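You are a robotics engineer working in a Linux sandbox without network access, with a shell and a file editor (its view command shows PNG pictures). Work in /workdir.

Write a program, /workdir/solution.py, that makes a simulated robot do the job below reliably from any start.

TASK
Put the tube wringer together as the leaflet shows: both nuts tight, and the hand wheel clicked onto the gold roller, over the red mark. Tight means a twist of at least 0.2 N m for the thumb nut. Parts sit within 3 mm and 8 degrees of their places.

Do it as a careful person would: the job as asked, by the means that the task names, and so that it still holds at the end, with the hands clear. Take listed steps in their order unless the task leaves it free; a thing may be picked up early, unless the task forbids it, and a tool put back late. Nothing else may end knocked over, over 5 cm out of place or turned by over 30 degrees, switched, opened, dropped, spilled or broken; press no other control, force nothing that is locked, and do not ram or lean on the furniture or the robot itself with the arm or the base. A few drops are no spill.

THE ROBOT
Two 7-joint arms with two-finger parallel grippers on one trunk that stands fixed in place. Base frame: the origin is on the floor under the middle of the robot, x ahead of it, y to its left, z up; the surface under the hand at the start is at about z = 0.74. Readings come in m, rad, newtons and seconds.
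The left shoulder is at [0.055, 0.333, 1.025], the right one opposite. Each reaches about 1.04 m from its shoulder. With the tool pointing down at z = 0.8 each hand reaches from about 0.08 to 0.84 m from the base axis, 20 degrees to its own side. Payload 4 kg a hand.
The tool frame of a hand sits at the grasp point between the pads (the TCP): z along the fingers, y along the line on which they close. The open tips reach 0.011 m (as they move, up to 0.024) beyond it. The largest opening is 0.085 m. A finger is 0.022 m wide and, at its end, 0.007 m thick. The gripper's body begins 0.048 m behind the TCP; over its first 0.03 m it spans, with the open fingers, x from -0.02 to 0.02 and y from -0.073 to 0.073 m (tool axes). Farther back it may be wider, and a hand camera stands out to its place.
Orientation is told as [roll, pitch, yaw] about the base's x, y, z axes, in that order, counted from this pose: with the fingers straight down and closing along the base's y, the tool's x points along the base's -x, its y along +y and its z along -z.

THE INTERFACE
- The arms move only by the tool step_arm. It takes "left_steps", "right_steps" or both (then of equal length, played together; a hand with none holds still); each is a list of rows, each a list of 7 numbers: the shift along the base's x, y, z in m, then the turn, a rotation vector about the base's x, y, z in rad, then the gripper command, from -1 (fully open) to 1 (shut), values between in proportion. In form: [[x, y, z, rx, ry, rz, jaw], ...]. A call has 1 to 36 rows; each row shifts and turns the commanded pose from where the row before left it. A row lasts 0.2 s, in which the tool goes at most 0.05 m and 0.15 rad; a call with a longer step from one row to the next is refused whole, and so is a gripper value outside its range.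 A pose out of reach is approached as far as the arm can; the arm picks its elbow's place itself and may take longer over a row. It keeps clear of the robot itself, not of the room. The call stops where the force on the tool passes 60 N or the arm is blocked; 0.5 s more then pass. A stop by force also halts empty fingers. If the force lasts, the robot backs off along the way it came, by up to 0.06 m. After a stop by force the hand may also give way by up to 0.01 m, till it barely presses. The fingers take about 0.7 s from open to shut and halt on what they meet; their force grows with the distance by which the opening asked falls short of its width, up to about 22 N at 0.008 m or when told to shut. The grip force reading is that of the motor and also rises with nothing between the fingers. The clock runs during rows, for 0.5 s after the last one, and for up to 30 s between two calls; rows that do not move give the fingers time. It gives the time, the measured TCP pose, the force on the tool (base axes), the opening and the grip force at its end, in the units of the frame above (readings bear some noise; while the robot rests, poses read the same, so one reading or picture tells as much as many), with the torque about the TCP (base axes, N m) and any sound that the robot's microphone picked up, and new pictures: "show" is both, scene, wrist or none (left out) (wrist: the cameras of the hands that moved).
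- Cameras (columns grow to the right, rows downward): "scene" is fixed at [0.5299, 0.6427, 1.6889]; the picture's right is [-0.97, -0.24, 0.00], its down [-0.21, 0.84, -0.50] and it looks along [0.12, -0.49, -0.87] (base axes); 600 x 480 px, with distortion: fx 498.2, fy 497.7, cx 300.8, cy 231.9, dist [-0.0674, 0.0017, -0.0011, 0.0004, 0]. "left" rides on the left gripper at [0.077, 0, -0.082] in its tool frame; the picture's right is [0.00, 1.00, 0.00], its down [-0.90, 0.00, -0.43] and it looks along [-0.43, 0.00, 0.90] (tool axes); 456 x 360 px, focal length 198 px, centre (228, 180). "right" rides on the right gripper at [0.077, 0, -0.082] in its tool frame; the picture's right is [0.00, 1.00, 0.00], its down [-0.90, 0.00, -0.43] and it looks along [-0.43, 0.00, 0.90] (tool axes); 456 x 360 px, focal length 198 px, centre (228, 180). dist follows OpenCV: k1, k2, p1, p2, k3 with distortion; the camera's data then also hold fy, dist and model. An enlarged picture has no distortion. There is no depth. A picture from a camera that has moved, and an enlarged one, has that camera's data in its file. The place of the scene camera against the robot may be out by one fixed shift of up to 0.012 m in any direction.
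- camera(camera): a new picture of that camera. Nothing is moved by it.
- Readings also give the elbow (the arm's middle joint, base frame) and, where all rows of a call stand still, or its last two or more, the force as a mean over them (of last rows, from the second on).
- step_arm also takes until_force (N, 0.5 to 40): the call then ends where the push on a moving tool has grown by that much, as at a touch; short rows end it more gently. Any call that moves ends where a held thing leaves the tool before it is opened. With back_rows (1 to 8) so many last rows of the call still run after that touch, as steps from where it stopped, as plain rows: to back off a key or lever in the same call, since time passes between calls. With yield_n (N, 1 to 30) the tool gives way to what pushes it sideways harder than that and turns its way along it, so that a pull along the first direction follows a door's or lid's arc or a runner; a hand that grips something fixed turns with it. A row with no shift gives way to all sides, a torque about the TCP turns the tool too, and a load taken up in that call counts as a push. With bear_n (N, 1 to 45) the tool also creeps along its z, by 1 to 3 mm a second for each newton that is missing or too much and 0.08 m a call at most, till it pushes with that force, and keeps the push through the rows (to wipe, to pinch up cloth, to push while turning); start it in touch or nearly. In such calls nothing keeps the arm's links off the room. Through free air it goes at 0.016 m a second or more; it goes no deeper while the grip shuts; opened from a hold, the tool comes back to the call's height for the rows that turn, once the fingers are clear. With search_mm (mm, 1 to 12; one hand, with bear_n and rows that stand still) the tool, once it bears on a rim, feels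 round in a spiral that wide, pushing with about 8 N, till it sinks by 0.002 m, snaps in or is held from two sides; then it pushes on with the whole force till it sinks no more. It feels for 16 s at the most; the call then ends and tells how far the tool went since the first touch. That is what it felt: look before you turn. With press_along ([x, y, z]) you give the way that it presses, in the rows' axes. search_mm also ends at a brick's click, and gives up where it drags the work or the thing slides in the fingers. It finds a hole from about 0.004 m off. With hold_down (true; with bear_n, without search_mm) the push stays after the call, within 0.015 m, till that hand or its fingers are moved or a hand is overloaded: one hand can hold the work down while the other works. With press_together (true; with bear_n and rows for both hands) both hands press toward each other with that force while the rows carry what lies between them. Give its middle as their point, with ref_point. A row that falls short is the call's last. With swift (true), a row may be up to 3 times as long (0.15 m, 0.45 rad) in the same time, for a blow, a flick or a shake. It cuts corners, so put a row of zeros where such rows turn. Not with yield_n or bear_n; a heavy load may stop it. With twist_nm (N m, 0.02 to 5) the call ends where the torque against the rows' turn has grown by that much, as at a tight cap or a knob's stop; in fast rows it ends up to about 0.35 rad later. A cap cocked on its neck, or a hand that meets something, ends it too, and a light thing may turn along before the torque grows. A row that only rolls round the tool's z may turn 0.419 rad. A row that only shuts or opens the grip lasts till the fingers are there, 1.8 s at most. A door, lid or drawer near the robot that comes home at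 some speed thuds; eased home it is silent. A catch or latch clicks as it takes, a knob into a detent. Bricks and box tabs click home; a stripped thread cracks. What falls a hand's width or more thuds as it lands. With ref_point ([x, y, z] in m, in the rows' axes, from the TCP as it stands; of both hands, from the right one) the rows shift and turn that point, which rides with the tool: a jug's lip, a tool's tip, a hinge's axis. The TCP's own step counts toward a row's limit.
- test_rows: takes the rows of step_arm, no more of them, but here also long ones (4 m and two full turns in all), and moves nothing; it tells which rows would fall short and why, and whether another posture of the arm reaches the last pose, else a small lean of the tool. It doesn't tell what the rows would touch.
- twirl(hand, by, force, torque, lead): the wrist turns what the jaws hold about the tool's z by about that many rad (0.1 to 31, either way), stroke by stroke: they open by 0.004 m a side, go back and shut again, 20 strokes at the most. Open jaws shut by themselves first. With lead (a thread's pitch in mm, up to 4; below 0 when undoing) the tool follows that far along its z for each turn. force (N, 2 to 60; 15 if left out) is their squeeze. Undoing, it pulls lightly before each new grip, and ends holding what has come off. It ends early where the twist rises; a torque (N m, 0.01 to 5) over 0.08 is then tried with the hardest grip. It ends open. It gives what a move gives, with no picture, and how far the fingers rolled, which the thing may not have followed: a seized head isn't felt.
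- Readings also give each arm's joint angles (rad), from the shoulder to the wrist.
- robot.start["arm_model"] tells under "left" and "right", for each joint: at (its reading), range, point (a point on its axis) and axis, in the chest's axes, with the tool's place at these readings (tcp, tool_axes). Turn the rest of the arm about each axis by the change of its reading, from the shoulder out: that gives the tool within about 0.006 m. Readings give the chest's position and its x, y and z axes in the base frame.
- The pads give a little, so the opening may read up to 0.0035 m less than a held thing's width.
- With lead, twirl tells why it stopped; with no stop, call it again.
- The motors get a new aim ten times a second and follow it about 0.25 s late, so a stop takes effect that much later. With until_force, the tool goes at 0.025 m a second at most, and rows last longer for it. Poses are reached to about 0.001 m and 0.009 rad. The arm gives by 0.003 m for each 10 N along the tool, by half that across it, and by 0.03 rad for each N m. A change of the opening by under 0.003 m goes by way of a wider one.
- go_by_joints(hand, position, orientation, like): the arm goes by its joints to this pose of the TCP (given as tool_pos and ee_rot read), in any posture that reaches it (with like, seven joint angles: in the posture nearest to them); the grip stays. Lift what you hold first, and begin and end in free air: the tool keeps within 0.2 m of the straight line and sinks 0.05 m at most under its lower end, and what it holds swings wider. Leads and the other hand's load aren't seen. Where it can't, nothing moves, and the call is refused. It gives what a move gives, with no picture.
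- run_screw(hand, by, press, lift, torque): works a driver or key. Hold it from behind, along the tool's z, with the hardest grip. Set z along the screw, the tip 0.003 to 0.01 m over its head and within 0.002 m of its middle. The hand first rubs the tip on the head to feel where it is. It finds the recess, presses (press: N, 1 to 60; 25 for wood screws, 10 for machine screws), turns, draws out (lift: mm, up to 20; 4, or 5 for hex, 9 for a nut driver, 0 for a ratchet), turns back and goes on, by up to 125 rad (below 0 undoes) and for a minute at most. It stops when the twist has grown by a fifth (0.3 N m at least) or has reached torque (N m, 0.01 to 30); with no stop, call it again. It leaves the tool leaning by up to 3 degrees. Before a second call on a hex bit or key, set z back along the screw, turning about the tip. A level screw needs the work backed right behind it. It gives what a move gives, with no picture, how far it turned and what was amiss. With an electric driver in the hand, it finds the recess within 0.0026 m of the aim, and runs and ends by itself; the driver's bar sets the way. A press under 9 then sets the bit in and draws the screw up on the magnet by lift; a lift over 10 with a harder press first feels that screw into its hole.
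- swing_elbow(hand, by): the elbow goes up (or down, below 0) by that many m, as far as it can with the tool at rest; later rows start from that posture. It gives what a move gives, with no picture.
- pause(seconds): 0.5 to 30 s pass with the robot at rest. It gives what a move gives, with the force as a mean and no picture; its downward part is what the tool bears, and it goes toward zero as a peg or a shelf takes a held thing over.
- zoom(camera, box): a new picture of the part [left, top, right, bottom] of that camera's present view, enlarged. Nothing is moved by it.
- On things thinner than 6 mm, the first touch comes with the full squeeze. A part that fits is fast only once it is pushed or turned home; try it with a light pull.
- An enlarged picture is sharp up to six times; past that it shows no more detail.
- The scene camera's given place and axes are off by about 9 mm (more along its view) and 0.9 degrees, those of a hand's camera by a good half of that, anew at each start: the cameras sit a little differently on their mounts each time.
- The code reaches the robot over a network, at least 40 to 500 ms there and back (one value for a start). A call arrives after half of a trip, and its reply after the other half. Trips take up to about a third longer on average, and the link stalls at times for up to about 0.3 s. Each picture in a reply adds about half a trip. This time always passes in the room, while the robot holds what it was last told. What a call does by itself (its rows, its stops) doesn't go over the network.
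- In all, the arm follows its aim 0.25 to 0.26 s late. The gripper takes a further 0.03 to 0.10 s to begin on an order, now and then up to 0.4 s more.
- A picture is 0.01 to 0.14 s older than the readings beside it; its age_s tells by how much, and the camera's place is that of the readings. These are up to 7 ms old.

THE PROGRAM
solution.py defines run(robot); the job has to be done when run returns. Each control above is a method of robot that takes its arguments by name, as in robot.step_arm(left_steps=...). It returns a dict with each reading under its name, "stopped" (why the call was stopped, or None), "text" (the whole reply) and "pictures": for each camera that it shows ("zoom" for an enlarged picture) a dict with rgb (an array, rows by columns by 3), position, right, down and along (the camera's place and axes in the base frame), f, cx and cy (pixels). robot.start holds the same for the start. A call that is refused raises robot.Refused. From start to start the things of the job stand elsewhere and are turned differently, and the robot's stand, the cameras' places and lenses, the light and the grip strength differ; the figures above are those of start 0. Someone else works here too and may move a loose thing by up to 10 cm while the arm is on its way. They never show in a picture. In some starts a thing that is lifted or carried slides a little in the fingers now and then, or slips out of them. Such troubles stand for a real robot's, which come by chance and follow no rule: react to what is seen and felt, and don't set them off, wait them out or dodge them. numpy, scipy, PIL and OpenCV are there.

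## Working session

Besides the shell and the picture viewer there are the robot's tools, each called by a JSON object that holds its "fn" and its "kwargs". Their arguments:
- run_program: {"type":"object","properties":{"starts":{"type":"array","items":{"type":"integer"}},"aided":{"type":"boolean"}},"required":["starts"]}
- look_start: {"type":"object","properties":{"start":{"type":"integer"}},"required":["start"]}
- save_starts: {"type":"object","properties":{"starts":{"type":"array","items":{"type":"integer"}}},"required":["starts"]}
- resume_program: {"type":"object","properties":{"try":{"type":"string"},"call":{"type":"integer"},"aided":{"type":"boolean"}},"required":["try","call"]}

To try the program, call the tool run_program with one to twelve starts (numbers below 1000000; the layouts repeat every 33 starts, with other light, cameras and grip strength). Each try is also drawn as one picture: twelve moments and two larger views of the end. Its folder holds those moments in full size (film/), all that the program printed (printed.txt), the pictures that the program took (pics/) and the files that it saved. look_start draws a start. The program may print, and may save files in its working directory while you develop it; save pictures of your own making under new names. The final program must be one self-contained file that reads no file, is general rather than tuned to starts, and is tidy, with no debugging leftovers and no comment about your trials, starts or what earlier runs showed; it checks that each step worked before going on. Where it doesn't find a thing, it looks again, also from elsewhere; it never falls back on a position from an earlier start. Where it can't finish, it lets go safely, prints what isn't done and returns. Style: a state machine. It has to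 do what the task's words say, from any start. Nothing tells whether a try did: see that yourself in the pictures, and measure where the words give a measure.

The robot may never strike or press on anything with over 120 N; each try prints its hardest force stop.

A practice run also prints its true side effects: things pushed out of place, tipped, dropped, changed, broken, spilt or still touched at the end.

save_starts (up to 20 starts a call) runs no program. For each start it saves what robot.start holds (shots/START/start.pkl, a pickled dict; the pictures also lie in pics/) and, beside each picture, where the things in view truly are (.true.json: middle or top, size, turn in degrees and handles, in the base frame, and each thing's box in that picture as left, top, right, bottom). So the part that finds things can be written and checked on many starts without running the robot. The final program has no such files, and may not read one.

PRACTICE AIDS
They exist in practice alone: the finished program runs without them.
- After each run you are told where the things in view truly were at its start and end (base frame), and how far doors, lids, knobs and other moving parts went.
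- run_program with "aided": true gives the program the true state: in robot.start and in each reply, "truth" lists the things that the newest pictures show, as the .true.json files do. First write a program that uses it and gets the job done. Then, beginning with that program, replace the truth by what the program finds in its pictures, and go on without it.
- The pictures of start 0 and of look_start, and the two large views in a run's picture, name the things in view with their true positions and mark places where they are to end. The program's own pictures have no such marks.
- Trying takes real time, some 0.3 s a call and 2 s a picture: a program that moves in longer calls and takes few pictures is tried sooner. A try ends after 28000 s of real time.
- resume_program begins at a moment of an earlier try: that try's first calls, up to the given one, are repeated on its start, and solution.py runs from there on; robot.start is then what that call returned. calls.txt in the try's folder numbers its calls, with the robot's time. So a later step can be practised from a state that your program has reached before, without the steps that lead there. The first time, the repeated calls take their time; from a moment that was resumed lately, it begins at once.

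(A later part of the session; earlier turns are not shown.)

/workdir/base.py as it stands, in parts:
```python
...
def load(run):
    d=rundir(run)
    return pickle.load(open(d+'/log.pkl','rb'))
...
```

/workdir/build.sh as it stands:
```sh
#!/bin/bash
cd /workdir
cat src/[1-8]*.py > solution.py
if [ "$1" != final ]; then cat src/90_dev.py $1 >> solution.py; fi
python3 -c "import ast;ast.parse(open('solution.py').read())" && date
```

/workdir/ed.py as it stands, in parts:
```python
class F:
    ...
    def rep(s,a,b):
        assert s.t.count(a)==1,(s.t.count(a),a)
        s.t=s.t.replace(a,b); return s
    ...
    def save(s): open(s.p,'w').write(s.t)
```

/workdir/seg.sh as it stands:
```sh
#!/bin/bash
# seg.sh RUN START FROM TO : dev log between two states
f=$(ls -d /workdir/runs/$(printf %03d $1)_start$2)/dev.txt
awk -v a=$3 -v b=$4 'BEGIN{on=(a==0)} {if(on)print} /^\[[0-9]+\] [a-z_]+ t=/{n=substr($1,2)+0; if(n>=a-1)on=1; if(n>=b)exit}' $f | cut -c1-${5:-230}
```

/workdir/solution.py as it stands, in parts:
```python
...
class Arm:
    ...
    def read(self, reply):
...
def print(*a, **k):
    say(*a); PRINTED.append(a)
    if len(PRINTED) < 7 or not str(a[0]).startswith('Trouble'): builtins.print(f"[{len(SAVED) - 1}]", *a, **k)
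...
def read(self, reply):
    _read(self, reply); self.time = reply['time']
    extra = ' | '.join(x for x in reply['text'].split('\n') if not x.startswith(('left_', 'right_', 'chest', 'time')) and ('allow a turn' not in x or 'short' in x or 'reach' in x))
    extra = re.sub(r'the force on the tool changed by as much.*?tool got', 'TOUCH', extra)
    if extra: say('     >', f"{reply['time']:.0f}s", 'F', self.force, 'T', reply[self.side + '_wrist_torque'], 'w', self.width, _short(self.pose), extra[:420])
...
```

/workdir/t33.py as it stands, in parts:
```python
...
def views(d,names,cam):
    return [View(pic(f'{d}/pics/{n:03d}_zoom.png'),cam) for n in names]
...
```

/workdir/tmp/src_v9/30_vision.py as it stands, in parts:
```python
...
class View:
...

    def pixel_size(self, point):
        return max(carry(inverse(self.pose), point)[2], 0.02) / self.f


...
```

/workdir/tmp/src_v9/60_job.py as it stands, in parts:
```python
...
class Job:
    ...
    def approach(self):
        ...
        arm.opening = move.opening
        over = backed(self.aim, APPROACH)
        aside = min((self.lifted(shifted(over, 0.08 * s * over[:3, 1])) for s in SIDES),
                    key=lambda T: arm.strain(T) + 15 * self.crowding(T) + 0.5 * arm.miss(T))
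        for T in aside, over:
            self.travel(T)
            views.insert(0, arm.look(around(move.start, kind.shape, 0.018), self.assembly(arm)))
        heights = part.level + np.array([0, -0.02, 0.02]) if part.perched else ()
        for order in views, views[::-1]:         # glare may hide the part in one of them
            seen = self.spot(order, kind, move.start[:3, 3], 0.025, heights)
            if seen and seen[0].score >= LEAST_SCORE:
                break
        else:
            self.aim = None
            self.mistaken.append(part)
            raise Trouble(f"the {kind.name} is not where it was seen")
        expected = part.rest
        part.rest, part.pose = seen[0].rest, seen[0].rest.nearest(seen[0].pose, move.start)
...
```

{"fn": "run_program", "kwargs": {"starts": [6422,7537,2044,32,31,8645], "aided": true}}

```text
start 6422: the program ran to its end; ended at 1074 s after 330 calls; force stops 0; side effects: none; picture: runs/033_start6422/film.png
truly, at the start (base frame, m): gold roller middle [0.642, -0.178, 0.761], turned 8.0 degrees; silver roller middle [0.703, -0.2, 0.761], turned -22.0 degrees; pressure block middle [0.708, 0.266, 0.755], turned -157.0 degrees; pressure block middle [0.739, 0.016, 0.755], turned -129.0 degrees; wringer bridge middle [0.544, 0.287, 0.752], turned 145.0 degrees; hand wheel middle [0.767, -0.236, 0.769], turned 150.0 degrees; thumb nut middle [0.588, 0.12, 0.747], turned -142.0 degrees; thumb nut middle [0.565, -0.055, 0.747], turned -102.0 degrees
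truly, at the end (base frame, m): gold roller middle [0.666, 0.015, 0.775], turned 180.0 degrees; silver roller middle [0.667, 0.025, 0.801], turned 0.0 degrees; pressure block middle [0.666, 0.076, 0.821], turned -180.0 degrees; pressure block middle [0.666, -0.026, 0.821], turned 180.0 degrees; wringer bridge middle [0.667, 0.025, 0.849], turned 90.0 degrees; hand wheel middle [0.666, -0.053, 0.775], turned 180.0 degrees; thumb nut middle [0.647, 0.076, 0.853], turned -89.0 degrees; thumb nut middle [0.685, -0.026, 0.853], turned -96.0 degrees; blue painting middle [0.576, -0.55, 0.748], turned -86.0 degrees
[26] Trouble: the part left the fingers
[55] A thumb nut is tight to 0.28 N m.
[62] A thumb nut is tight to 0.28 N m.
[71] The tube wringer is assembled.

start 7537: the program ran to its end; ended at 1018 s after 279 calls; force stops 0; side effects: none; picture: runs/033_start7537/film.png
truly, at the start (base frame, m): gold roller middle [0.274, -0.1, 0.761], turned 7.0 degrees; silver roller middle [0.336, -0.124, 0.761], turned -23.0 degrees; pressure block middle [0.577, 0.109, 0.755], turned -133.0 degrees; pressure block middle [0.365, 0.33, 0.755], turned -151.0 degrees; wringer bridge middle [0.56, 0.285, 0.752], turned -70.0 degrees; hand wheel middle [0.399, -0.161, 0.769], turned 149.0 degrees; thumb nut middle [0.501, 0.03, 0.747], turned 76.0 degrees; thumb nut middle [0.568, 0.042, 0.747], turned 67.0 degrees; roller rest middle [0.34, -0.126, 0.746], turned -120.0 degrees; tube wringer leaflet middle [0.749, 0.077, 0.873], turned -98.0 degrees
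truly, at the end (base frame, m): gold roller middle [0.416, 0.065, 0.775], turned 177.0 degrees; silver roller middle [0.416, 0.075, 0.801], turned 176.0 degrees; pressure block middle [0.416, 0.024, 0.821], turned 0.0 degrees; pressure block middle [0.416, 0.126, 0.821], turned -180.0 degrees; wringer bridge middle [0.415, 0.075, 0.849], turned 90.0 degrees; hand wheel middle [0.416, -0.003, 0.775], turned -180.0 degrees; thumb nut middle [0.435, 0.024, 0.853], turned 89.0 degrees; thumb nut middle [0.397, 0.126, 0.853], turned 73.0 degrees; blue painting middle [0.326, -0.5, 0.748], turned -86.0 degrees; green painting middle [0.456, -0.5, 0.748], turned -93.0 degrees; crimson swatch middle [0.404, 0.727, 0.75], turned -96.0 degrees; navy swatch middle [0.473, 0.728, 0.75], turned -96.0 degrees; orange swatch middle [0.535, 0.726, 0.75], turned -94.0 degrees
[29] Trouble: the fingers missed the bridge
[44] A thumb nut is tight to 0.28 N m.
[51] A thumb nut is tight to 0.28 N m.
[60] The tube wringer is assembled.

start 2044: the program ran to its end; ended at 842 s after 256 calls; force stops 0; side effects: none; picture: runs/033_start2044/film.png
truly, at the start (base frame, m): gold roller middle [0.537, -0.177, 0.761], turned 21.0 degrees; silver roller middle [0.603, -0.184, 0.761], turned -8.0 degrees; pressure block middle [0.689, 0.19, 0.755], turned 112.0 degrees; pressure block middle [0.599, 0.204, 0.755], turned 111.0 degrees; wringer bridge middle [0.428, 0.229, 0.752], turned -120.0 degrees; hand wheel middle [0.673, -0.205, 0.769], turned 164.0 degrees; thumb nut middle [0.667, 0.117, 0.747], turned 1.0 degrees; thumb nut middle [0.555, 0.324, 0.747], turned -162.0 degrees; roller rest middle [0.607, -0.186, 0.746], turned -106.0 degrees
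truly, at the end (base frame, m): gold roller middle [0.566, 0.065, 0.775], turned 180.0 degrees; silver roller middle [0.565, 0.075, 0.801], turned 179.0 degrees; pressure block middle [0.566, 0.126, 0.821], turned 90.0 degrees; pressure block middle [0.566, 0.024, 0.821], turned 90.0 degrees; wringer bridge middle [0.567, 0.075, 0.849], turned 90.0 degrees; hand wheel middle [0.567, -0.003, 0.775], turned -180.0 degrees; thumb nut middle [0.585, 0.024, 0.853], turned -117.0 degrees; thumb nut middle [0.547, 0.126, 0.853], turned 140.0 degrees; blue painting middle [0.476, -0.5, 0.748], turned -86.0 degrees; green painting middle [0.606, -0.5, 0.748], turned -93.0 degrees
[38] A thumb nut is tight to 0.28 N m.
[45] A thumb nut is tight to 0.28 N m.
[54] The tube wringer is assembled.

start 32: the program ran to its end; ended at 1636 s after 459 calls; force stops 0; side effects: none; picture: runs/033_start32/film.png
truly, at the start (base frame, m): gold roller middle [0.493, -0.345, 0.761], turned 72.0 degrees; silver roller middle [0.54, -0.299, 0.761], turned 43.0 degrees; pressure block middle [0.536, -0.086, 0.755], turned 176.0 degrees; pressure block middle [0.577, 0.25, 0.755], turned -105.0 degrees; wringer bridge middle [0.486, 0.075, 0.752], turned -41.0 degrees; hand wheel middle [0.6, -0.257, 0.769], turned -145.0 degrees; thumb nut middle [0.728, -0.068, 0.747], turned 117.0 degrees; thumb nut middle [0.718, 0.094, 0.747], turned 167.0 degrees; roller rest middle [0.544, -0.296, 0.746], turned -55.0 degrees; blue painting middle [0.526, -0.6, 0.748], turned -86.0 degrees
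truly, at the end (base frame, m): gold roller middle [0.617, -0.035, 0.775], turned 0.0 degrees; silver roller middle [0.616, -0.024, 0.801], turned 0.0 degrees; pressure block middle [0.616, 0.026, 0.821], turned -180.0 degrees; pressure block middle [0.616, -0.076, 0.821], turned -180.0 degrees; wringer bridge middle [0.616, -0.025, 0.849], turned 90.0 degrees; hand wheel middle [0.617, -0.103, 0.775], turned 180.0 degrees; thumb nut middle [0.597, 0.026, 0.853], turned 168.0 degrees; thumb nut middle [0.635, -0.076, 0.853], turned 134.0 degrees; blue painting middle [0.526, -0.6, 0.748], turned -86.0 degrees; roller rest middle [0.544, -0.296, 0.746], turned -55.0 degrees; crimson swatch middle [0.604, 0.627, 0.75], turned -96.0 degrees; green painting middle [0.656, -0.6, 0.748], turned -93.0 degrees
[24] Trouble: the part left the fingers
[38] Trouble: the bridge does not go in
[53] A thumb nut is tight to 0.28 N m.
[58] Trouble: the part left the fingers
[65] Trouble: the part left the fingers
[70] Trouble: the thumb nut is not where it was seen
[85] A thumb nut is tight to 0.28 N m.
[94] The tube wringer is assembled.

start 31: the program ran to its end; ended at 815 s after 239 calls; force stops 0; side effects: none; picture: runs/033_start31/film.png
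truly, at the start (base frame, m): gold roller middle [0.537, -0.177, 0.761], turned 21.0 degrees; silver roller middle [0.603, -0.184, 0.761], turned -8.0 degrees; pressure block middle [0.689, 0.19, 0.755], turned 112.0 degrees; pressure block middle [0.599, 0.204, 0.755], turned 111.0 degrees; wringer bridge middle [0.428, 0.229, 0.752], turned -120.0 degrees; hand wheel middle [0.673, -0.205, 0.769], turned 164.0 degrees; thumb nut middle [0.667, 0.117, 0.747], turned 1.0 degrees; thumb nut middle [0.555, 0.324, 0.747], turned -162.0 degrees; roller rest middle [0.607, -0.186, 0.746], turned -106.0 degrees
truly, at the end (base frame, m): gold roller middle [0.566, 0.065, 0.775], turned 0.0 degrees; silver roller middle [0.566, 0.075, 0.801], turned 0.0 degrees; pressure block middle [0.566, 0.126, 0.821], turned 90.0 degrees; pressure block middle [0.566, 0.024, 0.821], turned 90.0 degrees; wringer bridge middle [0.565, 0.074, 0.849], turned 90.0 degrees; hand wheel middle [0.566, -0.003, 0.775], turned 180.0 degrees; thumb nut middle [0.585, 0.024, 0.853], turned 50.0 degrees; thumb nut middle [0.547, 0.126, 0.853], turned -110.0 degrees; blue painting middle [0.476, -0.5, 0.748], turned -86.0 degrees; green painting middle [0.606, -0.5, 0.748], turned -93.0 degrees
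[38] A thumb nut is tight to 0.28 N m.
[45] A thumb nut is tight to 0.28 N m.
[54] The tube wringer is assembled.

start 8645: the program ran to its end; ended at 1018 s after 271 calls; force stops 0; side effects: none; picture: runs/033_start8645/film.png
truly, at the start (base frame, m): gold roller middle [0.493, -0.345, 0.761], turned 72.0 degrees; silver roller middle [0.54, -0.299, 0.761], turned 43.0 degrees; pressure block middle [0.536, -0.086, 0.755], turned 176.0 degrees; pressure block middle [0.577, 0.25, 0.755], turned -105.0 degrees; wringer bridge middle [0.486, 0.075, 0.752], turned -41.0 degrees; hand wheel middle [0.6, -0.257, 0.769], turned -145.0 degrees; thumb nut middle [0.728, -0.068, 0.747], turned 117.0 degrees; thumb nut middle [0.718, 0.094, 0.747], turned 167.0 degrees; roller rest middle [0.544, -0.296, 0.746], turned -55.0 degrees; blue painting middle [0.526, -0.6, 0.748], turned -86.0 degrees
truly, at the end (base frame, m): gold roller middle [0.617, -0.035, 0.775], turned 21.0 degrees; silver roller middle [0.616, -0.024, 0.801], turned 4.0 degrees; pressure block middle [0.616, 0.026, 0.821], turned 180.0 degrees; pressure block middle [0.616, -0.076, 0.821], turned 180.0 degrees; wringer bridge middle [0.616, -0.026, 0.849], turned -90.0 degrees; hand wheel middle [0.617, -0.103, 0.775], turned 180.0 degrees; thumb nut middle [0.597, 0.026, 0.853], turned -137.0 degrees; blue painting middle [0.526, -0.6, 0.748], turned -86.0 degrees; roller rest middle [0.544, -0.296, 0.746], turned -55.0 degrees
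[38] A thumb nut is tight to 0.28 N m.
[45] A thumb nut is tight to 0.25 N m.
[54] The tube wringer is assembled.
```

```bash
cd /workdir; ./seg.sh 33 8645 44 46 240 | grep -v "fit#"; echo ----; ./seg.sh 33 32 35 39 220 | grep -v spot# | cut -c1-200 | head -70; echo ---; ./seg.sh 33 7537 28 31 200 | grep -v "spot#" | head -20
```

```text
    view#36 true [([0.635, -0.076, 0.871], -165.0), ([0.597, 0.026, 0.853], -137.0)]
     > 634s F [ 0.5 -0.6 -1.2] T [0.02, 0.02, 0.03] w 0.0249 (0.6351,-0.0756,0.8796,80.3) stopped in row 7 (right hand): TOUCH
    feel [-0.29  0.06 12.75] -> [-0.66  0.12  7.35] F [ 0.5 -0.6 -1.2]
[44] insert t=634 cpu=0.1 
     > 669s F [-0.9  0.6  0.2] T [0.02, -0.02, 0.02] w 0.0383 (0.6351,-0.0760,0.8784,-76.0) fingers rolled: 9.006 | strokes: 4
    feel [ 0.04 -0.1  -0.44] -> [ 0.04 -0.1  -0.34] F [-0.4 -0.1  0.1]
     > 715s F [ 0.4 -0.4 -0.2] T [-0.02, 0.02, 0.02] w 0.0379 (0.6351,-0.0757,0.8772,-52.0) fingers rolled: 9.006 | strokes: 4
    feel [-0.11  0.09 -0.37] -> [0.59 0.19 0.73] F [-0.6  0.   0.1]
     > 761s F [ 1.1  0.4 -0.4] T [0.0, 0.01, -0.02] w 0.038 (0.6349,-0.0755,0.8764,-27.9) fingers rolled: 9.006 | strokes: 5
    feel [-0.3   0.23  0.24] -> [0.6  0.33 0.14] F [-0.9  0.4  0.3]
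     > 808s F [ 0.7 -0.2  0. ] T [0.0, 0.04, 0.0] w 0.038 (0.6353,-0.0753,0.8745,-3.9) fingers rolled: 9.006 | strokes: 5
    feel [ 0.18  0.21 -0.39] -> [0.18 0.11 0.91] F [-0.3  0.1  0.8]
     > 836s F [-0.3 -0.7  0.4] T [0.0, 0.01, 0.03] w 0.0383 (0.6351,-0.0747,0.8744,-83.3) fingers rolled: 1.972 | strokes: 4 | stopped: the twist at the wrist rose to the torque asked for
    feel [-0.01  0.88  0.38] -> [ 0.39 -0.02  0.08] F [-0.1  0.   0.9]
     > 905s F [ 0.3  0.  -0.1] T [0.0, -0.03, 0.01] w 0.0379 (0.6353,-0.0755,0.8736,-33.6) fingers rolled: 8.5 | strokes: 7
    feel [ 0.26  0.08 -0.41] -> [ 0.26 -1.02  0.59] F [0.1 0.1 0.1]
     > 918s F [-0.7  0.1  0.5] T [0.02, 0.0, -0.01] w 0.0391 (0.6352,-0.0760,0.8749,-51.8) fingers rolled: 0.035 | strokes: 2 | stopped: the twist at the wrist rose to the torque asked for
    feel [ 0.18 -0.3   1.01] -> [ 0.18 -0.1  -0.09] F [-0.1  0.3 -0.4]
     > 968s F [-0.3 -0.9  0.3] T [-0.01, 0.0, -0.02] w 0.038 (0.6351,-0.0753,0.8740,-87.3) fingers rolled: 4.171 | strokes: 7 | stopped: the twist at the wrist rose to the torque asked for
A thumb nut is tight to 0.25 N m.
[45] tighten t=968 cpu=0.3 
     > 975s F [-0.5 -0.8  0.2] T [0.01, 0.01, 0.01] w 0.0 (0.6358,-0.0755,0.8845,-87.2) stopped in row 11 (right hand): TOUCH
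    feel [-2.3  0.3 25.5] -> [ 0.7 -0.2  9.3] F [-0.5 -0.8  0.2]
[46] press_home t=977 cpu=0.0 
----
    view#42 true [([0.486, 0.075, 0.752], -41.0)]
[35] approach t=468 cpu=0.7 
    feel [-0.43  0.3  27.93] -> [0.47 1.   0.33] F [ 0.8  0.  -0.2]
    feel [-105.8  -135.73  -96.5 ] -> [-105.8  -135.53  -77.1 ] F [-0.7 -0.2 -0.6]
[36] pick t=476 cpu=0.0 w 0.0137 q [ 0.39  1.06 -0.83  1.27  0.8   1.14  1.15]
[37] carry_over t=482 cpu=0.3 w 0.0137 q [ 0.26  1.   -0.71  0.89  0.59  1.42  0.78]
    view#44 true [([0.616, -0.033, 0.876], -90.0)]
    fit#44 BRIDGE s=0.44 (0.6158,-0.0236,0.8639,90.1) d=[ 1.15 -0.14  0.56] [0.05 0.28 0.04] 
    fit#44 BRIDGE s=0.41 (0.6159,-0.0242,0.8660,89.6) d=[ 0.56 -0.15  2.68] [ 0.34  5.55 -0.42] 
     > 487s F [ 0.4  0.4 -0.2] T [-0.06, -0.02, -0.02] w 0.0137 (0.6161,-0.0257,0.8927,90.0) stopped in row 5 (right hand): TOUCH
    feel [-0.31 -0.03 21.47] -> [-0.62  0.52 20.37] F [ 0.4  0.4 -0.2]
    view#45 true [([0.616, -0.034, 0.876], -90.0)]
    fit#45 BRIDGE s=0.47 (0.6165,-0.0239,0.8639,90.1) d=[ 0.41 -0.02  0.33] [0.04 0.11 0.06] 
    fit#45 BRIDGE s=0.41 (0.6165,-0.0244,0.8662,89.9) d=[-0.03 -0.02  2.71] [ 0.32  4.84 -0.1 ] 
     > 491s F [0.7 0.3 1.1] T [-0.08, 0.01, -0.01] w 0.0137 (0.6157,-0.0267,0.8928,90.0) stopped in row 5 (right hand): TOUCH
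    feel [ 0.39 -0.34 21.6 ] -> [-0.03  0.25 20.79] F [0.7 0.3 1.1]
     > 508s F [-0.1 -0.2  7.5] T [0.02, 0.06, -0.05] w 0.0137 (0.6156,-0.0236,0.8927,89.1) the right tool went since the first touch: [-0.0001, 0.003, 0.0]
    view#46 true [([0.615, -0.032, 0.87], -90.0)]
    fit#46 BRIDGE s=0.47 (0.6153,-0.0236,0.8578,90.1) d=[-1.36 -0.04  0.2 ] [-0.1   0.27  0.02] 
    fit#46 BRIDGE s=0.46 (0.6153,-0.0241,0.8599,90.1) d=[-1.83 -0.03  2.3 ] [ 0.16  4.24 -0.06] 
     > 513s F [-0.3  0.   0.2] T [-0.1, -0.04, -0.01] w 0.0137 (0.6159,-0.0260,0.8930,89.9) stopped in row 5 (right hand): TOUCH
    feel [-0.36  0.33 21.7 ] -> [ 0.46  0.31 21.19] F [-0.3  0.   0.2]
     > 530s F [ 2.  -2.1  7.3] T [-0.16, -0.13, -0.06] w 0.0137 (0.6154,-0.0275,0.8929,89.0) the right tool went since the first touch: [-0.0007, -0.0015, 0.0]
    view#47 true [([0.614, -0.034, 0.869], -90.0)]
    fit#47 BRIDGE s=0.47 (0.6139,-0.0246,0.8579,89.7) d=[ 0.97 -0.06  0.15] [-0.01  0.34  0.02] 
    fit#47 BRIDGE s=0.40 (0.6139,-0.0250,0.8601,89.8) d=[ 0.58 -0.08  2.38] [0.16 4.7  0.1 ] 
     > 536s F [-0.1 -0.8 -0.1] T [0.0, 0.03, 0.0] w 0.0137 (0.6158,-0.0273,0.8929,89.8) stopped in row 5 (right hand): TOUCH
    feel [ 0.7   0.12 21.84] -> [ 0.74  0.16 21.24] F [-0.1 -0.8 -0.1]
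     > 554s F [-5.  -8.   8.8] T [-0.57, 0.04, 0.12] w 0.0137 (0.6177,-0.0306,0.8915,93.3) the right tool went since the first touch: [0.0019, -0.0036, -0.0014]
[38] insert t=555 cpu=0.3 
Trouble: the bridge does not go in
[39] recover t=555 cpu=0.0 
---
    view#25 true [([0.56, 0.285, 0.752], -70.0)]
    view#26 true [([0.484, 0.258, 0.752], -80.0)]
[28] approach t=307 cpu=0.5 
    feel [-0.2   0.3  26.53] -> [0.5  0.8  0.03] F [ 0.7 -0.1 -0.3]
[29] pick t=315 cpu=0.0 w 0.0 q [-2.42 -1.24 -1.77  1.63 -1.25  1.36 -1.07]
Trouble: the fingers missed the bridge
[30] recover t=326 cpu=0.0 
    view#27 true [([0.481, 0.257, 0.752], -80.0)]
[31] survey t=371 cpu=30.4 thumb nut/0 1.09 (0.5680,0.0415,0.7470,-0.0); thumb nut/0 1.03 (0.5005,0.0293,0.7470,-0.0); bridge/0 0.95 (0.4809,0.2573,0.7400,100.5); hand wheel/0 0.79 (0.3985,-0.1610,0.7
```

```bash
cd /workdir; export OMP_NUM_THREADS=1 OPENBLAS_NUM_THREADS=1; ./seg.sh 33 32 33 35 260 | grep "spot#" | tail -2; python3 - <<'E'
import cv2,numpy as np,pickle,glob
print([round(float(np.mean(cv2.imread(f'runs/031_start32/pics/{n}_zoom.png')[...,1]>220)),2) for n in (331,364,396,454,583)])
v=[]
for d in glob.glob('runs/030_start*')+glob.glob('runs/033_start*'):
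    L=pickle.load(open(d+'/log.pkl','rb')); v.append((d[14:],round(max(float(np.mean(cv2.imdecode(l['rgb'],1)[...,1]>220)) for l in L if l['state']=='approach'),2)))
print(v)
E
python3 - <<'E'
from ed import F
F('60_job.py').rep('''        for order in views, views[::-1]:         # glare may hide the part in one of them
''','''        for order in (views, views[::-1]) if views[0].is_dazzled() else (views,):
''').save()
F('30_vision.py').rep('''    def pixel_size(self, point):
''','''    def is_dazzled(self):
        return np.mean(self.rgb[..., 1] > 220) > 0.15

    def pixel_size(self, point):
''').save()
E
./build.sh final; awk 'length>120{print FILENAME": "FNR": "length}' solution.py; diff tmp/final_028.py solution.py
```

```text
    spot#43 0 0.42 (0.5206,0.1037,0.7400,126.3); 0 0.41 (0.5178,0.1057,0.7480,127.9)
    spot#42 0 0.61 (0.4799,0.0802,0.7400,139.2); 0 0.54 (0.4789,0.0790,0.7480,139.0)
[0.3, 0.38, 0.39, 0.38, 0.46]
[('62', 0.03), ('87', 0.01), ('55', 0.01), ('58', 0.02), ('60', 0.43), ('53', 0.3), ('57', 0.0), ('61', 0.04), ('27', 0.04), ('59', 0.01), ('89', 0.0), ('93', 0.01), ('2044', 0.01), ('7537', 0.01), ('32', 0.83), ('8645', 0.08), ('6422', 0.02), ('31', 0.01)]
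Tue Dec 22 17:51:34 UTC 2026
332a333,335
>     def is_dazzled(self):
>         return np.mean(self.rgb[..., 1] > 220) > 0.15
> 
523c526,527
<         self.frame = None
---
>         self.frame = None        # the wringer's pose as this hand's camera gives it
>         self.misfits = 0         # failed tries to find that pose
953a958,961
> def best_fit(fits):
>     return max(fits, key=lambda fit: fit[1])
> 
> 
956c964
<     shape, fits = kind.shape, []
---
>     shape, level, slanted = kind.shape, [], []
957a966
>     on_level = np.r_[5 * MM * (1 - up), 0.2 * up * tilts]
959,960c968
<         level = refine(views, shape, start, np.r_[5 * MM * (1 - up), 0.2 * up * tilts], 1.5 * shape.cell)
<         fits.append(level)
---
>         level.append(refine(views, shape, start, on_level, 1.5 * shape.cell))
964,966c972,976
<                 fits.append((T, support - 0.05))
<         start = reversed_ends(shape, level[0])
<     return max(fits, key=lambda fit: fit[1])
---
>                 slanted.append((T, support - 0.05))
>         start = reversed_ends(shape, level[-1][0])
>     if rest.two_ended:
>         level.append(refine(views, shape, reversed_ends(shape, best_fit(level)[0]), on_level, 0.3 * shape.cell))
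>     return best_fit(level + slanted)
1142c1152
<         cost, T, arm = min(options, key=lambda option: option[0] + 0.5 * (option[2] is not self.arm))
---
>         cost, T, arm = min(options, key=lambda way: way[0] + 0.5 * (way[2] is not self.arm) + way[2].misfits)
1184c1194
<             yaw = np.arctan2(*(middle - arm.shoulder)[1::-1]) + winding
---
>             yaw = np.arctan2(*(middle - arm.shoulder)[1::-1]) + winding + 0.3 * np.sin(2 * arm.misfits)
1195c1205
<         arm = self.arm
---
>         arm, fits = self.arm, []
1197,1198c1207,1209
<         frame, support = refine(views, FRAME, self.frame, (0.01, 0.01, 0, 0, 0, 0.05), 7 * MM, calibrate=True)
<         if support < 0.5:
---
>         for blur in 7 * MM, 14 * MM, 24 * MM, 40 * MM:
>             fit = refine(views, FRAME, self.frame, (0.01, 0.01, 0, 0, 0, 0.05), blur, calibrate=True)
>             fits.append((*fit, arm.camera.mount))
1199a1211,1213
>         frame, support, mount = best_fit(fits)
>         if support < 0.5:
>             arm.misfits += 1
1200a1215
>         arm.camera.mount, arm.misfits = mount, 0
1306c1321,1322
<                 cost += 0.2 * (arm is not self.arm) + 0.3 * (arm.frame is None) + 5 * width + 2 * (not loose)
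---
>                 cost += 0.2 * (arm is not self.arm) + 0.3 * (arm.frame is None) + arm.misfits
>                 cost += 5 * width + 2 * (not loose)
1395,1396c1411,1415
<         seen = self.spot(views, kind, move.start[:3, 3], 0.025, heights)
<         if not seen or seen[0].score < LEAST_SCORE:
---
>         for order in (views, views[::-1]) if views[0].is_dazzled() else (views,):
>             seen = self.spot(order, kind, move.start[:3, 3], 0.025, heights)
>             if seen and seen[0].score >= LEAST_SCORE:
>                 break
>         else:
```

```bash
cd /workdir && wc -l solution.py && python3 -c "import ast;ast.parse(open('solution.py').read());print('ok')" && cp solution.py tmp/final_034.py && ./build.sh final && cmp solution.py tmp/final_034.py && echo same; grep -n "open(\|imwrite\|pickle\|truth" solution.py | head
```

```text
1695 solution.py
ok
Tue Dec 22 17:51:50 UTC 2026
same
```

{"fn": "run_program", "kwargs": {"starts": [10007,21013,32041,43210,54321,65432,76543,87654,98765,11110], "aided": false}}

```text
start 10007: the program ran to its end; ended at 1186 s after 342 calls; force stops 0; side effects: none; picture: runs/034_start10007/film.png
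truly, at the start (base frame, m): gold roller middle [0.296, -0.693, 0.761], turned 26.0 degrees; silver roller middle [0.362, -0.696, 0.761], turned -4.0 degrees; pressure block middle [0.522, -0.643, 0.755], turned -10.0 degrees; pressure block middle [0.55, -0.293, 0.755], turned 132.0 degrees; wringer bridge middle [0.673, -0.267, 0.752], turned 77.0 degrees; hand wheel middle [0.434, -0.71, 0.769], turned 168.0 degrees; thumb nut middle [0.403, -0.376, 0.747], turned -132.0 degrees; thumb nut middle [0.392, -0.505, 0.747], turned 57.0 degrees; roller rest middle [0.367, -0.697, 0.746], turned -102.0 degrees; tube wringer leaflet middle [0.78, -0.669, 0.873], turned -137.0 degrees
truly, at the end (base frame, m): gold roller middle [0.481, -0.531, 0.775], turned 124.0 degrees; silver roller middle [0.489, -0.523, 0.801], turned 17.0 degrees; pressure block middle [0.524, -0.488, 0.821], turned -135.0 degrees; pressure block middle [0.452, -0.56, 0.821], turned 45.0 degrees; wringer bridge middle [0.488, -0.524, 0.849], turned -135.0 degrees; hand wheel middle [0.433, -0.579, 0.775], turned 135.0 degrees; thumb nut middle [0.511, -0.474, 0.853], turned -120.0 degrees; thumb nut middle [0.466, -0.573, 0.853], turned 149.0 degrees; roller rest middle [0.367, -0.697, 0.746], turned -102.0 degrees
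Trouble: the part left the fingers
Trouble: the part left the fingers
Trouble: the part left the fingers
A thumb nut is tight to 0.28 N m.
A thumb nut is tight to 0.28 N m.
The tube wringer is assembled.

start 21013: the program ran to its end; ended at 865 s after 248 calls; force stops 0; side effects: none; picture: runs/034_start21013/film.png
truly, at the start (base frame, m): gold roller middle [0.455, -0.136, 0.761], turned 48.0 degrees; silver roller middle [0.517, -0.113, 0.761], turned 19.0 degrees; pressure block middle [0.375, 0.006, 0.755], turned 47.0 degrees; pressure block middle [0.629, 0.22, 0.755], turned 104.0 degrees; wringer bridge middle [0.579, 0.308, 0.752], turned 87.0 degrees; hand wheel middle [0.589, -0.099, 0.769], turned -169.0 degrees; thumb nut middle [0.587, 0.031, 0.747], turned -13.0 degrees; thumb nut middle [0.377, 0.234, 0.747], turned -141.0 degrees; roller rest middle [0.522, -0.112, 0.746], turned -79.0 degrees; tube wringer leaflet middle [0.842, 0.033, 0.873], turned -89.0 degrees
truly, at the end (base frame, m): gold roller middle [0.516, 0.065, 0.775], turned 178.0 degrees; silver roller middle [0.516, 0.076, 0.801], turned 177.0 degrees; pressure block middle [0.516, 0.126, 0.821], turned 0.0 degrees; pressure block middle [0.516, 0.024, 0.821], turned 90.0 degrees; wringer bridge middle [0.517, 0.075, 0.849], turned -90.0 degrees; hand wheel middle [0.516, -0.003, 0.775], turned 180.0 degrees; thumb nut middle [0.535, 0.024, 0.853], turned 71.0 degrees; thumb nut middle [0.497, 0.126, 0.853], turned -85.0 degrees; blue painting middle [0.426, -0.5, 0.748], turned -86.0 degrees; green painting middle [0.556, -0.5, 0.748], turned -93.0 degrees
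A thumb nut is tight to 0.28 N m.
A thumb nut is tight to 0.28 N m.
The tube wringer is assembled.

start 32041: the program ran to its end; ended at 1742 s after 538 calls; force stops 0; side effects: none; picture: runs/034_start32041/film.png
truly, at the start (base frame, m): gold roller middle [0.537, -0.177, 0.761], turned 21.0 degrees; silver roller middle [0.603, -0.184, 0.761], turned -8.0 degrees; pressure block middle [0.689, 0.19, 0.755], turned 112.0 degrees; pressure block middle [0.599, 0.204, 0.755], turned 111.0 degrees; wringer bridge middle [0.428, 0.229, 0.752], turned -120.0 degrees; hand wheel middle [0.673, -0.205, 0.769], turned 164.0 degrees; thumb nut middle [0.667, 0.117, 0.747], turned 1.0 degrees; thumb nut middle [0.555, 0.324, 0.747], turned -162.0 degrees; roller rest middle [0.607, -0.186, 0.746], turned -106.0 degrees
truly, at the end (base frame, m): gold roller middle [0.567, 0.065, 0.775], turned 1.0 degrees; silver roller middle [0.567, 0.076, 0.801], turned 1.0 degrees; pressure block middle [0.566, 0.024, 0.821], turned 180.0 degrees; pressure block middle [0.566, 0.126, 0.821], turned 90.0 degrees; wringer bridge middle [0.565, 0.074, 0.849], turned -90.0 degrees; hand wheel middle [0.567, -0.003, 0.775], turned 180.0 degrees; thumb nut middle [0.547, 0.126, 0.853], turned -85.0 degrees; thumb nut middle [0.585, 0.024, 0.853], turned 15.0 degrees; blue painting middle [0.476, -0.5, 0.748], turned -86.0 degrees; green painting middle [0.606, -0.5, 0.748], turned -93.0 degrees
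Trouble: the arm fell short
Trouble: the part left the fingers
Trouble: the part left the fingers
Trouble: the part left the fingers
Trouble: the part left the fingers
A thumb nut is tight to 0.28 N m.
Trouble: the part left the fingers
A thumb nut is tight to 0.28 N m.
The tube wringer is assembled.

start 43210: the program ran to its end; ended at 897 s after 248 calls; force stops 0; side effects: none; picture: runs/034_start43210/film.png
truly, at the start (base frame, m): gold roller middle [0.274, -0.1, 0.761], turned 7.0 degrees; silver roller middle [0.336, -0.124, 0.761], turned -23.0 degrees; pressure block middle [0.577, 0.109, 0.755], turned -133.0 degrees; pressure block middle [0.364, 0.33, 0.755], turned -151.0 degrees; wringer bridge middle [0.56, 0.285, 0.752], turned -70.0 degrees; hand wheel middle [0.399, -0.161, 0.769], turned 149.0 degrees; thumb nut middle [0.501, 0.03, 0.747], turned 76.0 degrees; thumb nut middle [0.568, 0.042, 0.747], turned 67.0 degrees; roller rest middle [0.34, -0.126, 0.746], turned -120.0 degrees; tube wringer leaflet middle [0.749, 0.077, 0.873], turned -98.0 degrees
truly, at the end (base frame, m): gold roller middle [0.416, 0.065, 0.775], turned 174.0 degrees; silver roller middle [0.416, 0.076, 0.801], turned 20.0 degrees; pressure block middle [0.416, 0.024, 0.821], turned 0.0 degrees; pressure block middle [0.416, 0.126, 0.821], turned 180.0 degrees; wringer bridge middle [0.417, 0.074, 0.849], turned 90.0 degrees; hand wheel middle [0.416, -0.003, 0.775], turned 180.0 degrees; thumb nut middle [0.435, 0.024, 0.853], turned 100.0 degrees; thumb nut middle [0.397, 0.126, 0.853], turned 71.0 degrees; blue painting middle [0.326, -0.5, 0.748], turned -86.0 degrees; green painting middle [0.456, -0.5, 0.748], turned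 -93.0 degrees; crimson swatch middle [0.404, 0.728, 0.75], turned -96.0 degrees; navy swatch middle [0.473, 0.729, 0.75], turned -96.0 degrees; orange swatch middle [0.535, 0.726, 0.75], turned -94.0 degrees
A thumb nut is tight to 0.28 N m.
A thumb nut is tight to 0.28 N m.
The tube wringer is assembled.

start 54321: the program ran to its end; ended at 834 s after 238 calls; force stops 0; side effects: none; picture: runs/034_start54321/film.png
truly, at the start (base frame, m): gold roller middle [0.399, -0.234, 0.761], turned 38.0 degrees; silver roller middle [0.464, -0.222, 0.761], turned 8.0 degrees; pressure block middle [0.4, 0.248, 0.755], turned -163.0 degrees; pressure block middle [0.325, 0.068, 0.755], turned 91.0 degrees; wringer bridge middle [0.545, 0.273, 0.752], turned 17.0 degrees; hand wheel middle [0.537, -0.222, 0.769], turned -180.0 degrees; thumb nut middle [0.616, 0.007, 0.747], turned 146.0 degrees; thumb nut middle [0.643, -0.075, 0.747], turned -51.0 degrees; roller rest middle [0.469, -0.222, 0.746], turned -90.0 degrees
truly, at the end (base frame, m): gold roller middle [0.516, -0.035, 0.775], turned 1.0 degrees; silver roller middle [0.516, -0.024, 0.801], turned 1.0 degrees; pressure block middle [0.516, -0.076, 0.821], turned -180.0 degrees; pressure block middle [0.516, 0.026, 0.821], turned 90.0 degrees; wringer bridge middle [0.516, -0.026, 0.849], turned -90.0 degrees; hand wheel middle [0.516, -0.103, 0.775], turned 180.0 degrees; thumb nut middle [0.497, 0.026, 0.853], turned 27.0 degrees; thumb nut middle [0.535, -0.076, 0.853], turned 163.0 degrees; blue painting middle [0.426, -0.6, 0.748], turned -86.0 degrees; crimson swatch middle [0.504, 0.627, 0.75], turned -96.0 degrees; green painting middle [0.556, -0.6, 0.748],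 turned -93.0 degrees; navy swatch middle [0.573, 0.628, 0.75], turned -96.0 degrees; roller rest middle [0.469, -0.222, 0.746], turned -90.0 degrees; mint swatch middle [0.504, 0.712, 0.75], turned -90.0 degrees; orange swatch middle [0.635, 0.626, 0.75], turned -94.0 degrees
A thumb nut is tight to 0.28 N m.
A thumb nut is tight to 0.28 N m.
The tube wringer is assembled.

start 65432: the program ran to its end; ended at 840 s after 240 calls; force stops 0; side effects: none; picture: runs/034_start65432/film.png
truly, at the start (base frame, m): gold roller middle [0.462, -0.182, 0.761], turned 19.0 degrees; silver roller middle [0.527, -0.191, 0.761], turned -10.0 degrees; pressure block middle [0.741, 0.099, 0.755], turned -154.0 degrees; pressure block middle [0.528, 0.368, 0.755], turned -105.0 degrees; wringer bridge middle [0.481, 0.027, 0.752], turned 46.0 degrees; hand wheel middle [0.596, -0.214, 0.769], turned 162.0 degrees; thumb nut middle [0.695, -0.138, 0.747], turned 169.0 degrees; thumb nut middle [0.541, 0.253, 0.747], turned 111.0 degrees; roller rest middle [0.532, -0.193, 0.746], turned -108.0 degrees
truly, at the end (base frame, m): gold roller middle [0.616, 0.065, 0.775], turned 177.0 degrees; silver roller middle [0.616, 0.076, 0.801], turned -10.0 degrees; pressure block middle [0.616, 0.024, 0.821], turned -90.0 degrees; pressure block middle [0.616, 0.126, 0.821], turned -180.0 degrees; wringer bridge middle [0.615, 0.075, 0.849], turned -90.0 degrees; hand wheel middle [0.616, -0.003, 0.775], turned 180.0 degrees; thumb nut middle [0.635, 0.024, 0.853], turned -134.0 degrees; thumb nut middle [0.597, 0.126, 0.853], turned 159.0 degrees; blue painting middle [0.526, -0.5, 0.748], turned -86.0 degrees; green painting middle [0.656, -0.5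, 0.748], turned -93.0 degrees
A thumb nut is tight to 0.28 N m.
A thumb nut is tight to 0.28 N m.
The tube wringer is assembled.

start 76543: the program ran to its end; ended at 1000 s after 271 calls; force stops 0; side effects: none; picture: runs/034_start76543/film.png
truly, at the start (base frame, m): gold roller middle [0.622, -0.167, 0.761], turned 24.0 degrees; silver roller middle [0.688, -0.171, 0.761], turned -6.0 degrees; pressure block middle [0.544, 0.158, 0.755], turned 95.0 degrees; pressure block middle [0.529, -0.042, 0.755], turned 19.0 degrees; wringer bridge middle [0.69, 0.271, 0.752], turned 29.0 degrees; hand wheel middle [0.759, -0.189, 0.769], turned 166.0 degrees; thumb nut middle [0.541, 0.073, 0.747], turned 125.0 degrees; thumb nut middle [0.762, 0.047, 0.747], turned -131.0 degrees; roller rest middle [0.692, -0.173, 0.746], turned -104.0 degrees
truly, at the end (base frame, m): gold roller middle [0.666, 0.015, 0.775], turned 13.0 degrees; silver roller middle [0.666, 0.025, 0.801], turned 11.0 degrees; pressure block middle [0.666, -0.026, 0.821], turned 90.0 degrees; pressure block middle [0.666, 0.076, 0.821], turned -90.0 degrees; wringer bridge middle [0.666, 0.025, 0.849], turned -90.0 degrees; hand wheel middle [0.667, -0.053, 0.775], turned -180.0 degrees; thumb nut middle [0.647, 0.076, 0.853], turned 168.0 degrees; blue painting middle [0.576, -0.55, 0.748], turned -86.0 degrees
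A thumb nut is tight to 0.28 N m.
A thumb nut is tight to 0.28 N m.
The tube wringer is assembled.

start 87654: the program ran to its end; ended at 984 s after 277 calls; force stops 0; side effects: none; picture: runs/034_start87654/film.png
truly, at the start (base frame, m): gold roller middle [0.474, -0.208, 0.761], turned 50.0 degrees; silver roller middle [0.536, -0.184, 0.761], turned 20.0 degrees; pressure block middle [0.672, 0.117, 0.755], turned 162.0 degrees; pressure block middle [0.685, 0.166, 0.755], turned 137.0 degrees; wringer bridge middle [0.566, 0.225, 0.752], turned -159.0 degrees; hand wheel middle [0.607, -0.168, 0.769], turned -168.0 degrees; thumb nut middle [0.484, 0.058, 0.747], turned 105.0 degrees; thumb nut middle [0.673, 0.01, 0.747], turned 11.0 degrees; roller rest middle [0.54, -0.182, 0.746], turned -77.0 degrees
truly, at the end (base frame, m): gold roller middle [0.566, 0.015, 0.775], turned 1.0 degrees; silver roller middle [0.565, 0.026, 0.801], turned 1.0 degrees; pressure block middle [0.566, 0.076, 0.821], turned 90.0 degrees; pressure block middle [0.566, -0.026, 0.821], turned 90.0 degrees; wringer bridge middle [0.566, 0.025, 0.849], turned 90.0 degrees; hand wheel middle [0.565, -0.053, 0.775], turned 180.0 degrees; thumb nut middle [0.585, -0.026, 0.853], turned 19.0 degrees; thumb nut middle [0.547, 0.076, 0.853], turned 63.0 degrees; blue painting middle [0.476, -0.55, 0.748], turned -86.0 degrees; green painting middle [0.606, -0.55, 0.748], turned -93.0 degrees; crimson swatch middle [0.554, 0.678, 0.75], turned -96.0 degrees
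Trouble: the fingers missed the bridge
A thumb nut is tight to 0.28 N m.
A thumb nut is tight to 0.28 N m.
The tube wringer is assembled.

start 98765: the program ran to its end; ended at 825 s after 232 calls; force stops 0; side effects: none; picture: runs/034_start98765/film.png
truly, at the start (base frame, m): gold roller middle [0.392, -0.301, 0.761], turned 61.0 degrees; silver roller middle [0.447, -0.265, 0.761], turned 32.0 degrees; pressure block middle [0.592, -0.081, 0.755], turned 66.0 degrees; pressure block middle [0.397, 0.202, 0.755], turned -166.0 degrees; wringer bridge middle [0.489, 0.178, 0.752], turned 85.0 degrees; hand wheel middle [0.513, -0.235, 0.769], turned -156.0 degrees; thumb nut middle [0.4, 0.001, 0.747], turned -160.0 degrees; thumb nut middle [0.596, 0.131, 0.747], turned -165.0 degrees; roller rest middle [0.451, -0.263, 0.746], turned -66.0 degrees; tube wringer leaflet middle [0.812, 0.035, 0.873], turned -88.0 degrees; blue painting middle [0.426, -0.6, 0.748], turned -86.0 degrees
truly, at the end (base frame, m): gold roller middle [0.516, -0.035, 0.775], turned 2.0 degrees; silver roller middle [0.516, -0.024, 0.801], turned 2.0 degrees; pressure block middle [0.516, -0.076, 0.821], turned 90.0 degrees; pressure block middle [0.516, 0.026, 0.821], turned -180.0 degrees; wringer bridge middle [0.515, -0.025, 0.849], turned -90.0 degrees; hand wheel middle [0.517, -0.103, 0.775], turned -180.0 degrees; thumb nut middle [0.497, 0.026, 0.853], turned -134.0 degrees; thumb nut middle [0.535, -0.076, 0.853], turned -121.0 degrees; blue painting middle [0.426, -0.6, 0.748], turned -86.0 degrees; crimson swatch middle [0.504, 0.627, 0.75], turned -96.0 degrees; green painting middle [0.556, -0.6, 0.748], turned -93.0 degrees; roller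 rest middle [0.451, -0.263, 0.746], turned -66.0 degrees; navy swatch middle [0.573, 0.628, 0.75], turned -96.0 degrees; mint swatch middle [0.504, 0.712, 0.75], turned -90.0 degrees; orange swatch middle [0.635, 0.626, 0.75], turned -94.0 degrees
A thumb nut is tight to 0.28 N m.
A thumb nut is tight to 0.28 N m.
The tube wringer is assembled.

start 11110: the program ran to its end; ended at 1386 s after 407 calls; force stops 0; side effects: none; picture: runs/034_start11110/film.png
truly, at the start (base frame, m): gold roller middle [0.618, -0.259, 0.761], turned 34.0 degrees; silver roller middle [0.684, -0.251, 0.761], turned 5.0 degrees; pressure block middle [0.734, 0.156, 0.755], turned -142.0 degrees; pressure block middle [0.56, -0.13, 0.755], turned 139.0 degrees; wringer bridge middle [0.618, 0.148, 0.752], turned -102.0 degrees; hand wheel middle [0.756, -0.255, 0.769], turned 177.0 degrees; thumb nut middle [0.729, 0.064, 0.747], turned 168.0 degrees; thumb nut middle [0.803, 0.007, 0.747], turned 13.0 degrees; roller rest middle [0.689, -0.252, 0.746], turned -93.0 degrees
truly, at the end (base frame, m): gold roller middle [0.716, -0.085, 0.775], turned 0.0 degrees; silver roller middle [0.717, -0.074, 0.801], turned 0.0 degrees; pressure block middle [0.716, -0.126, 0.821], turned 180.0 degrees; pressure block middle [0.716, -0.024, 0.821], turned 180.0 degrees; wringer bridge middle [0.716, -0.075, 0.849], turned -90.0 degrees; hand wheel middle [0.716, -0.153, 0.775], turned 180.0 degrees; thumb nut middle [0.697, -0.024, 0.853], turned -70.0 degrees; thumb nut middle [0.735, -0.126, 0.853], turned -103.0 degrees
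Trouble: the part left the fingers
Trouble: the part left the fingers
Trouble: the part left the fingers
A thumb nut is tight to 0.28 N m.
A thumb nut is tight to 0.28 N m.
The tube wringer is assembled.
```

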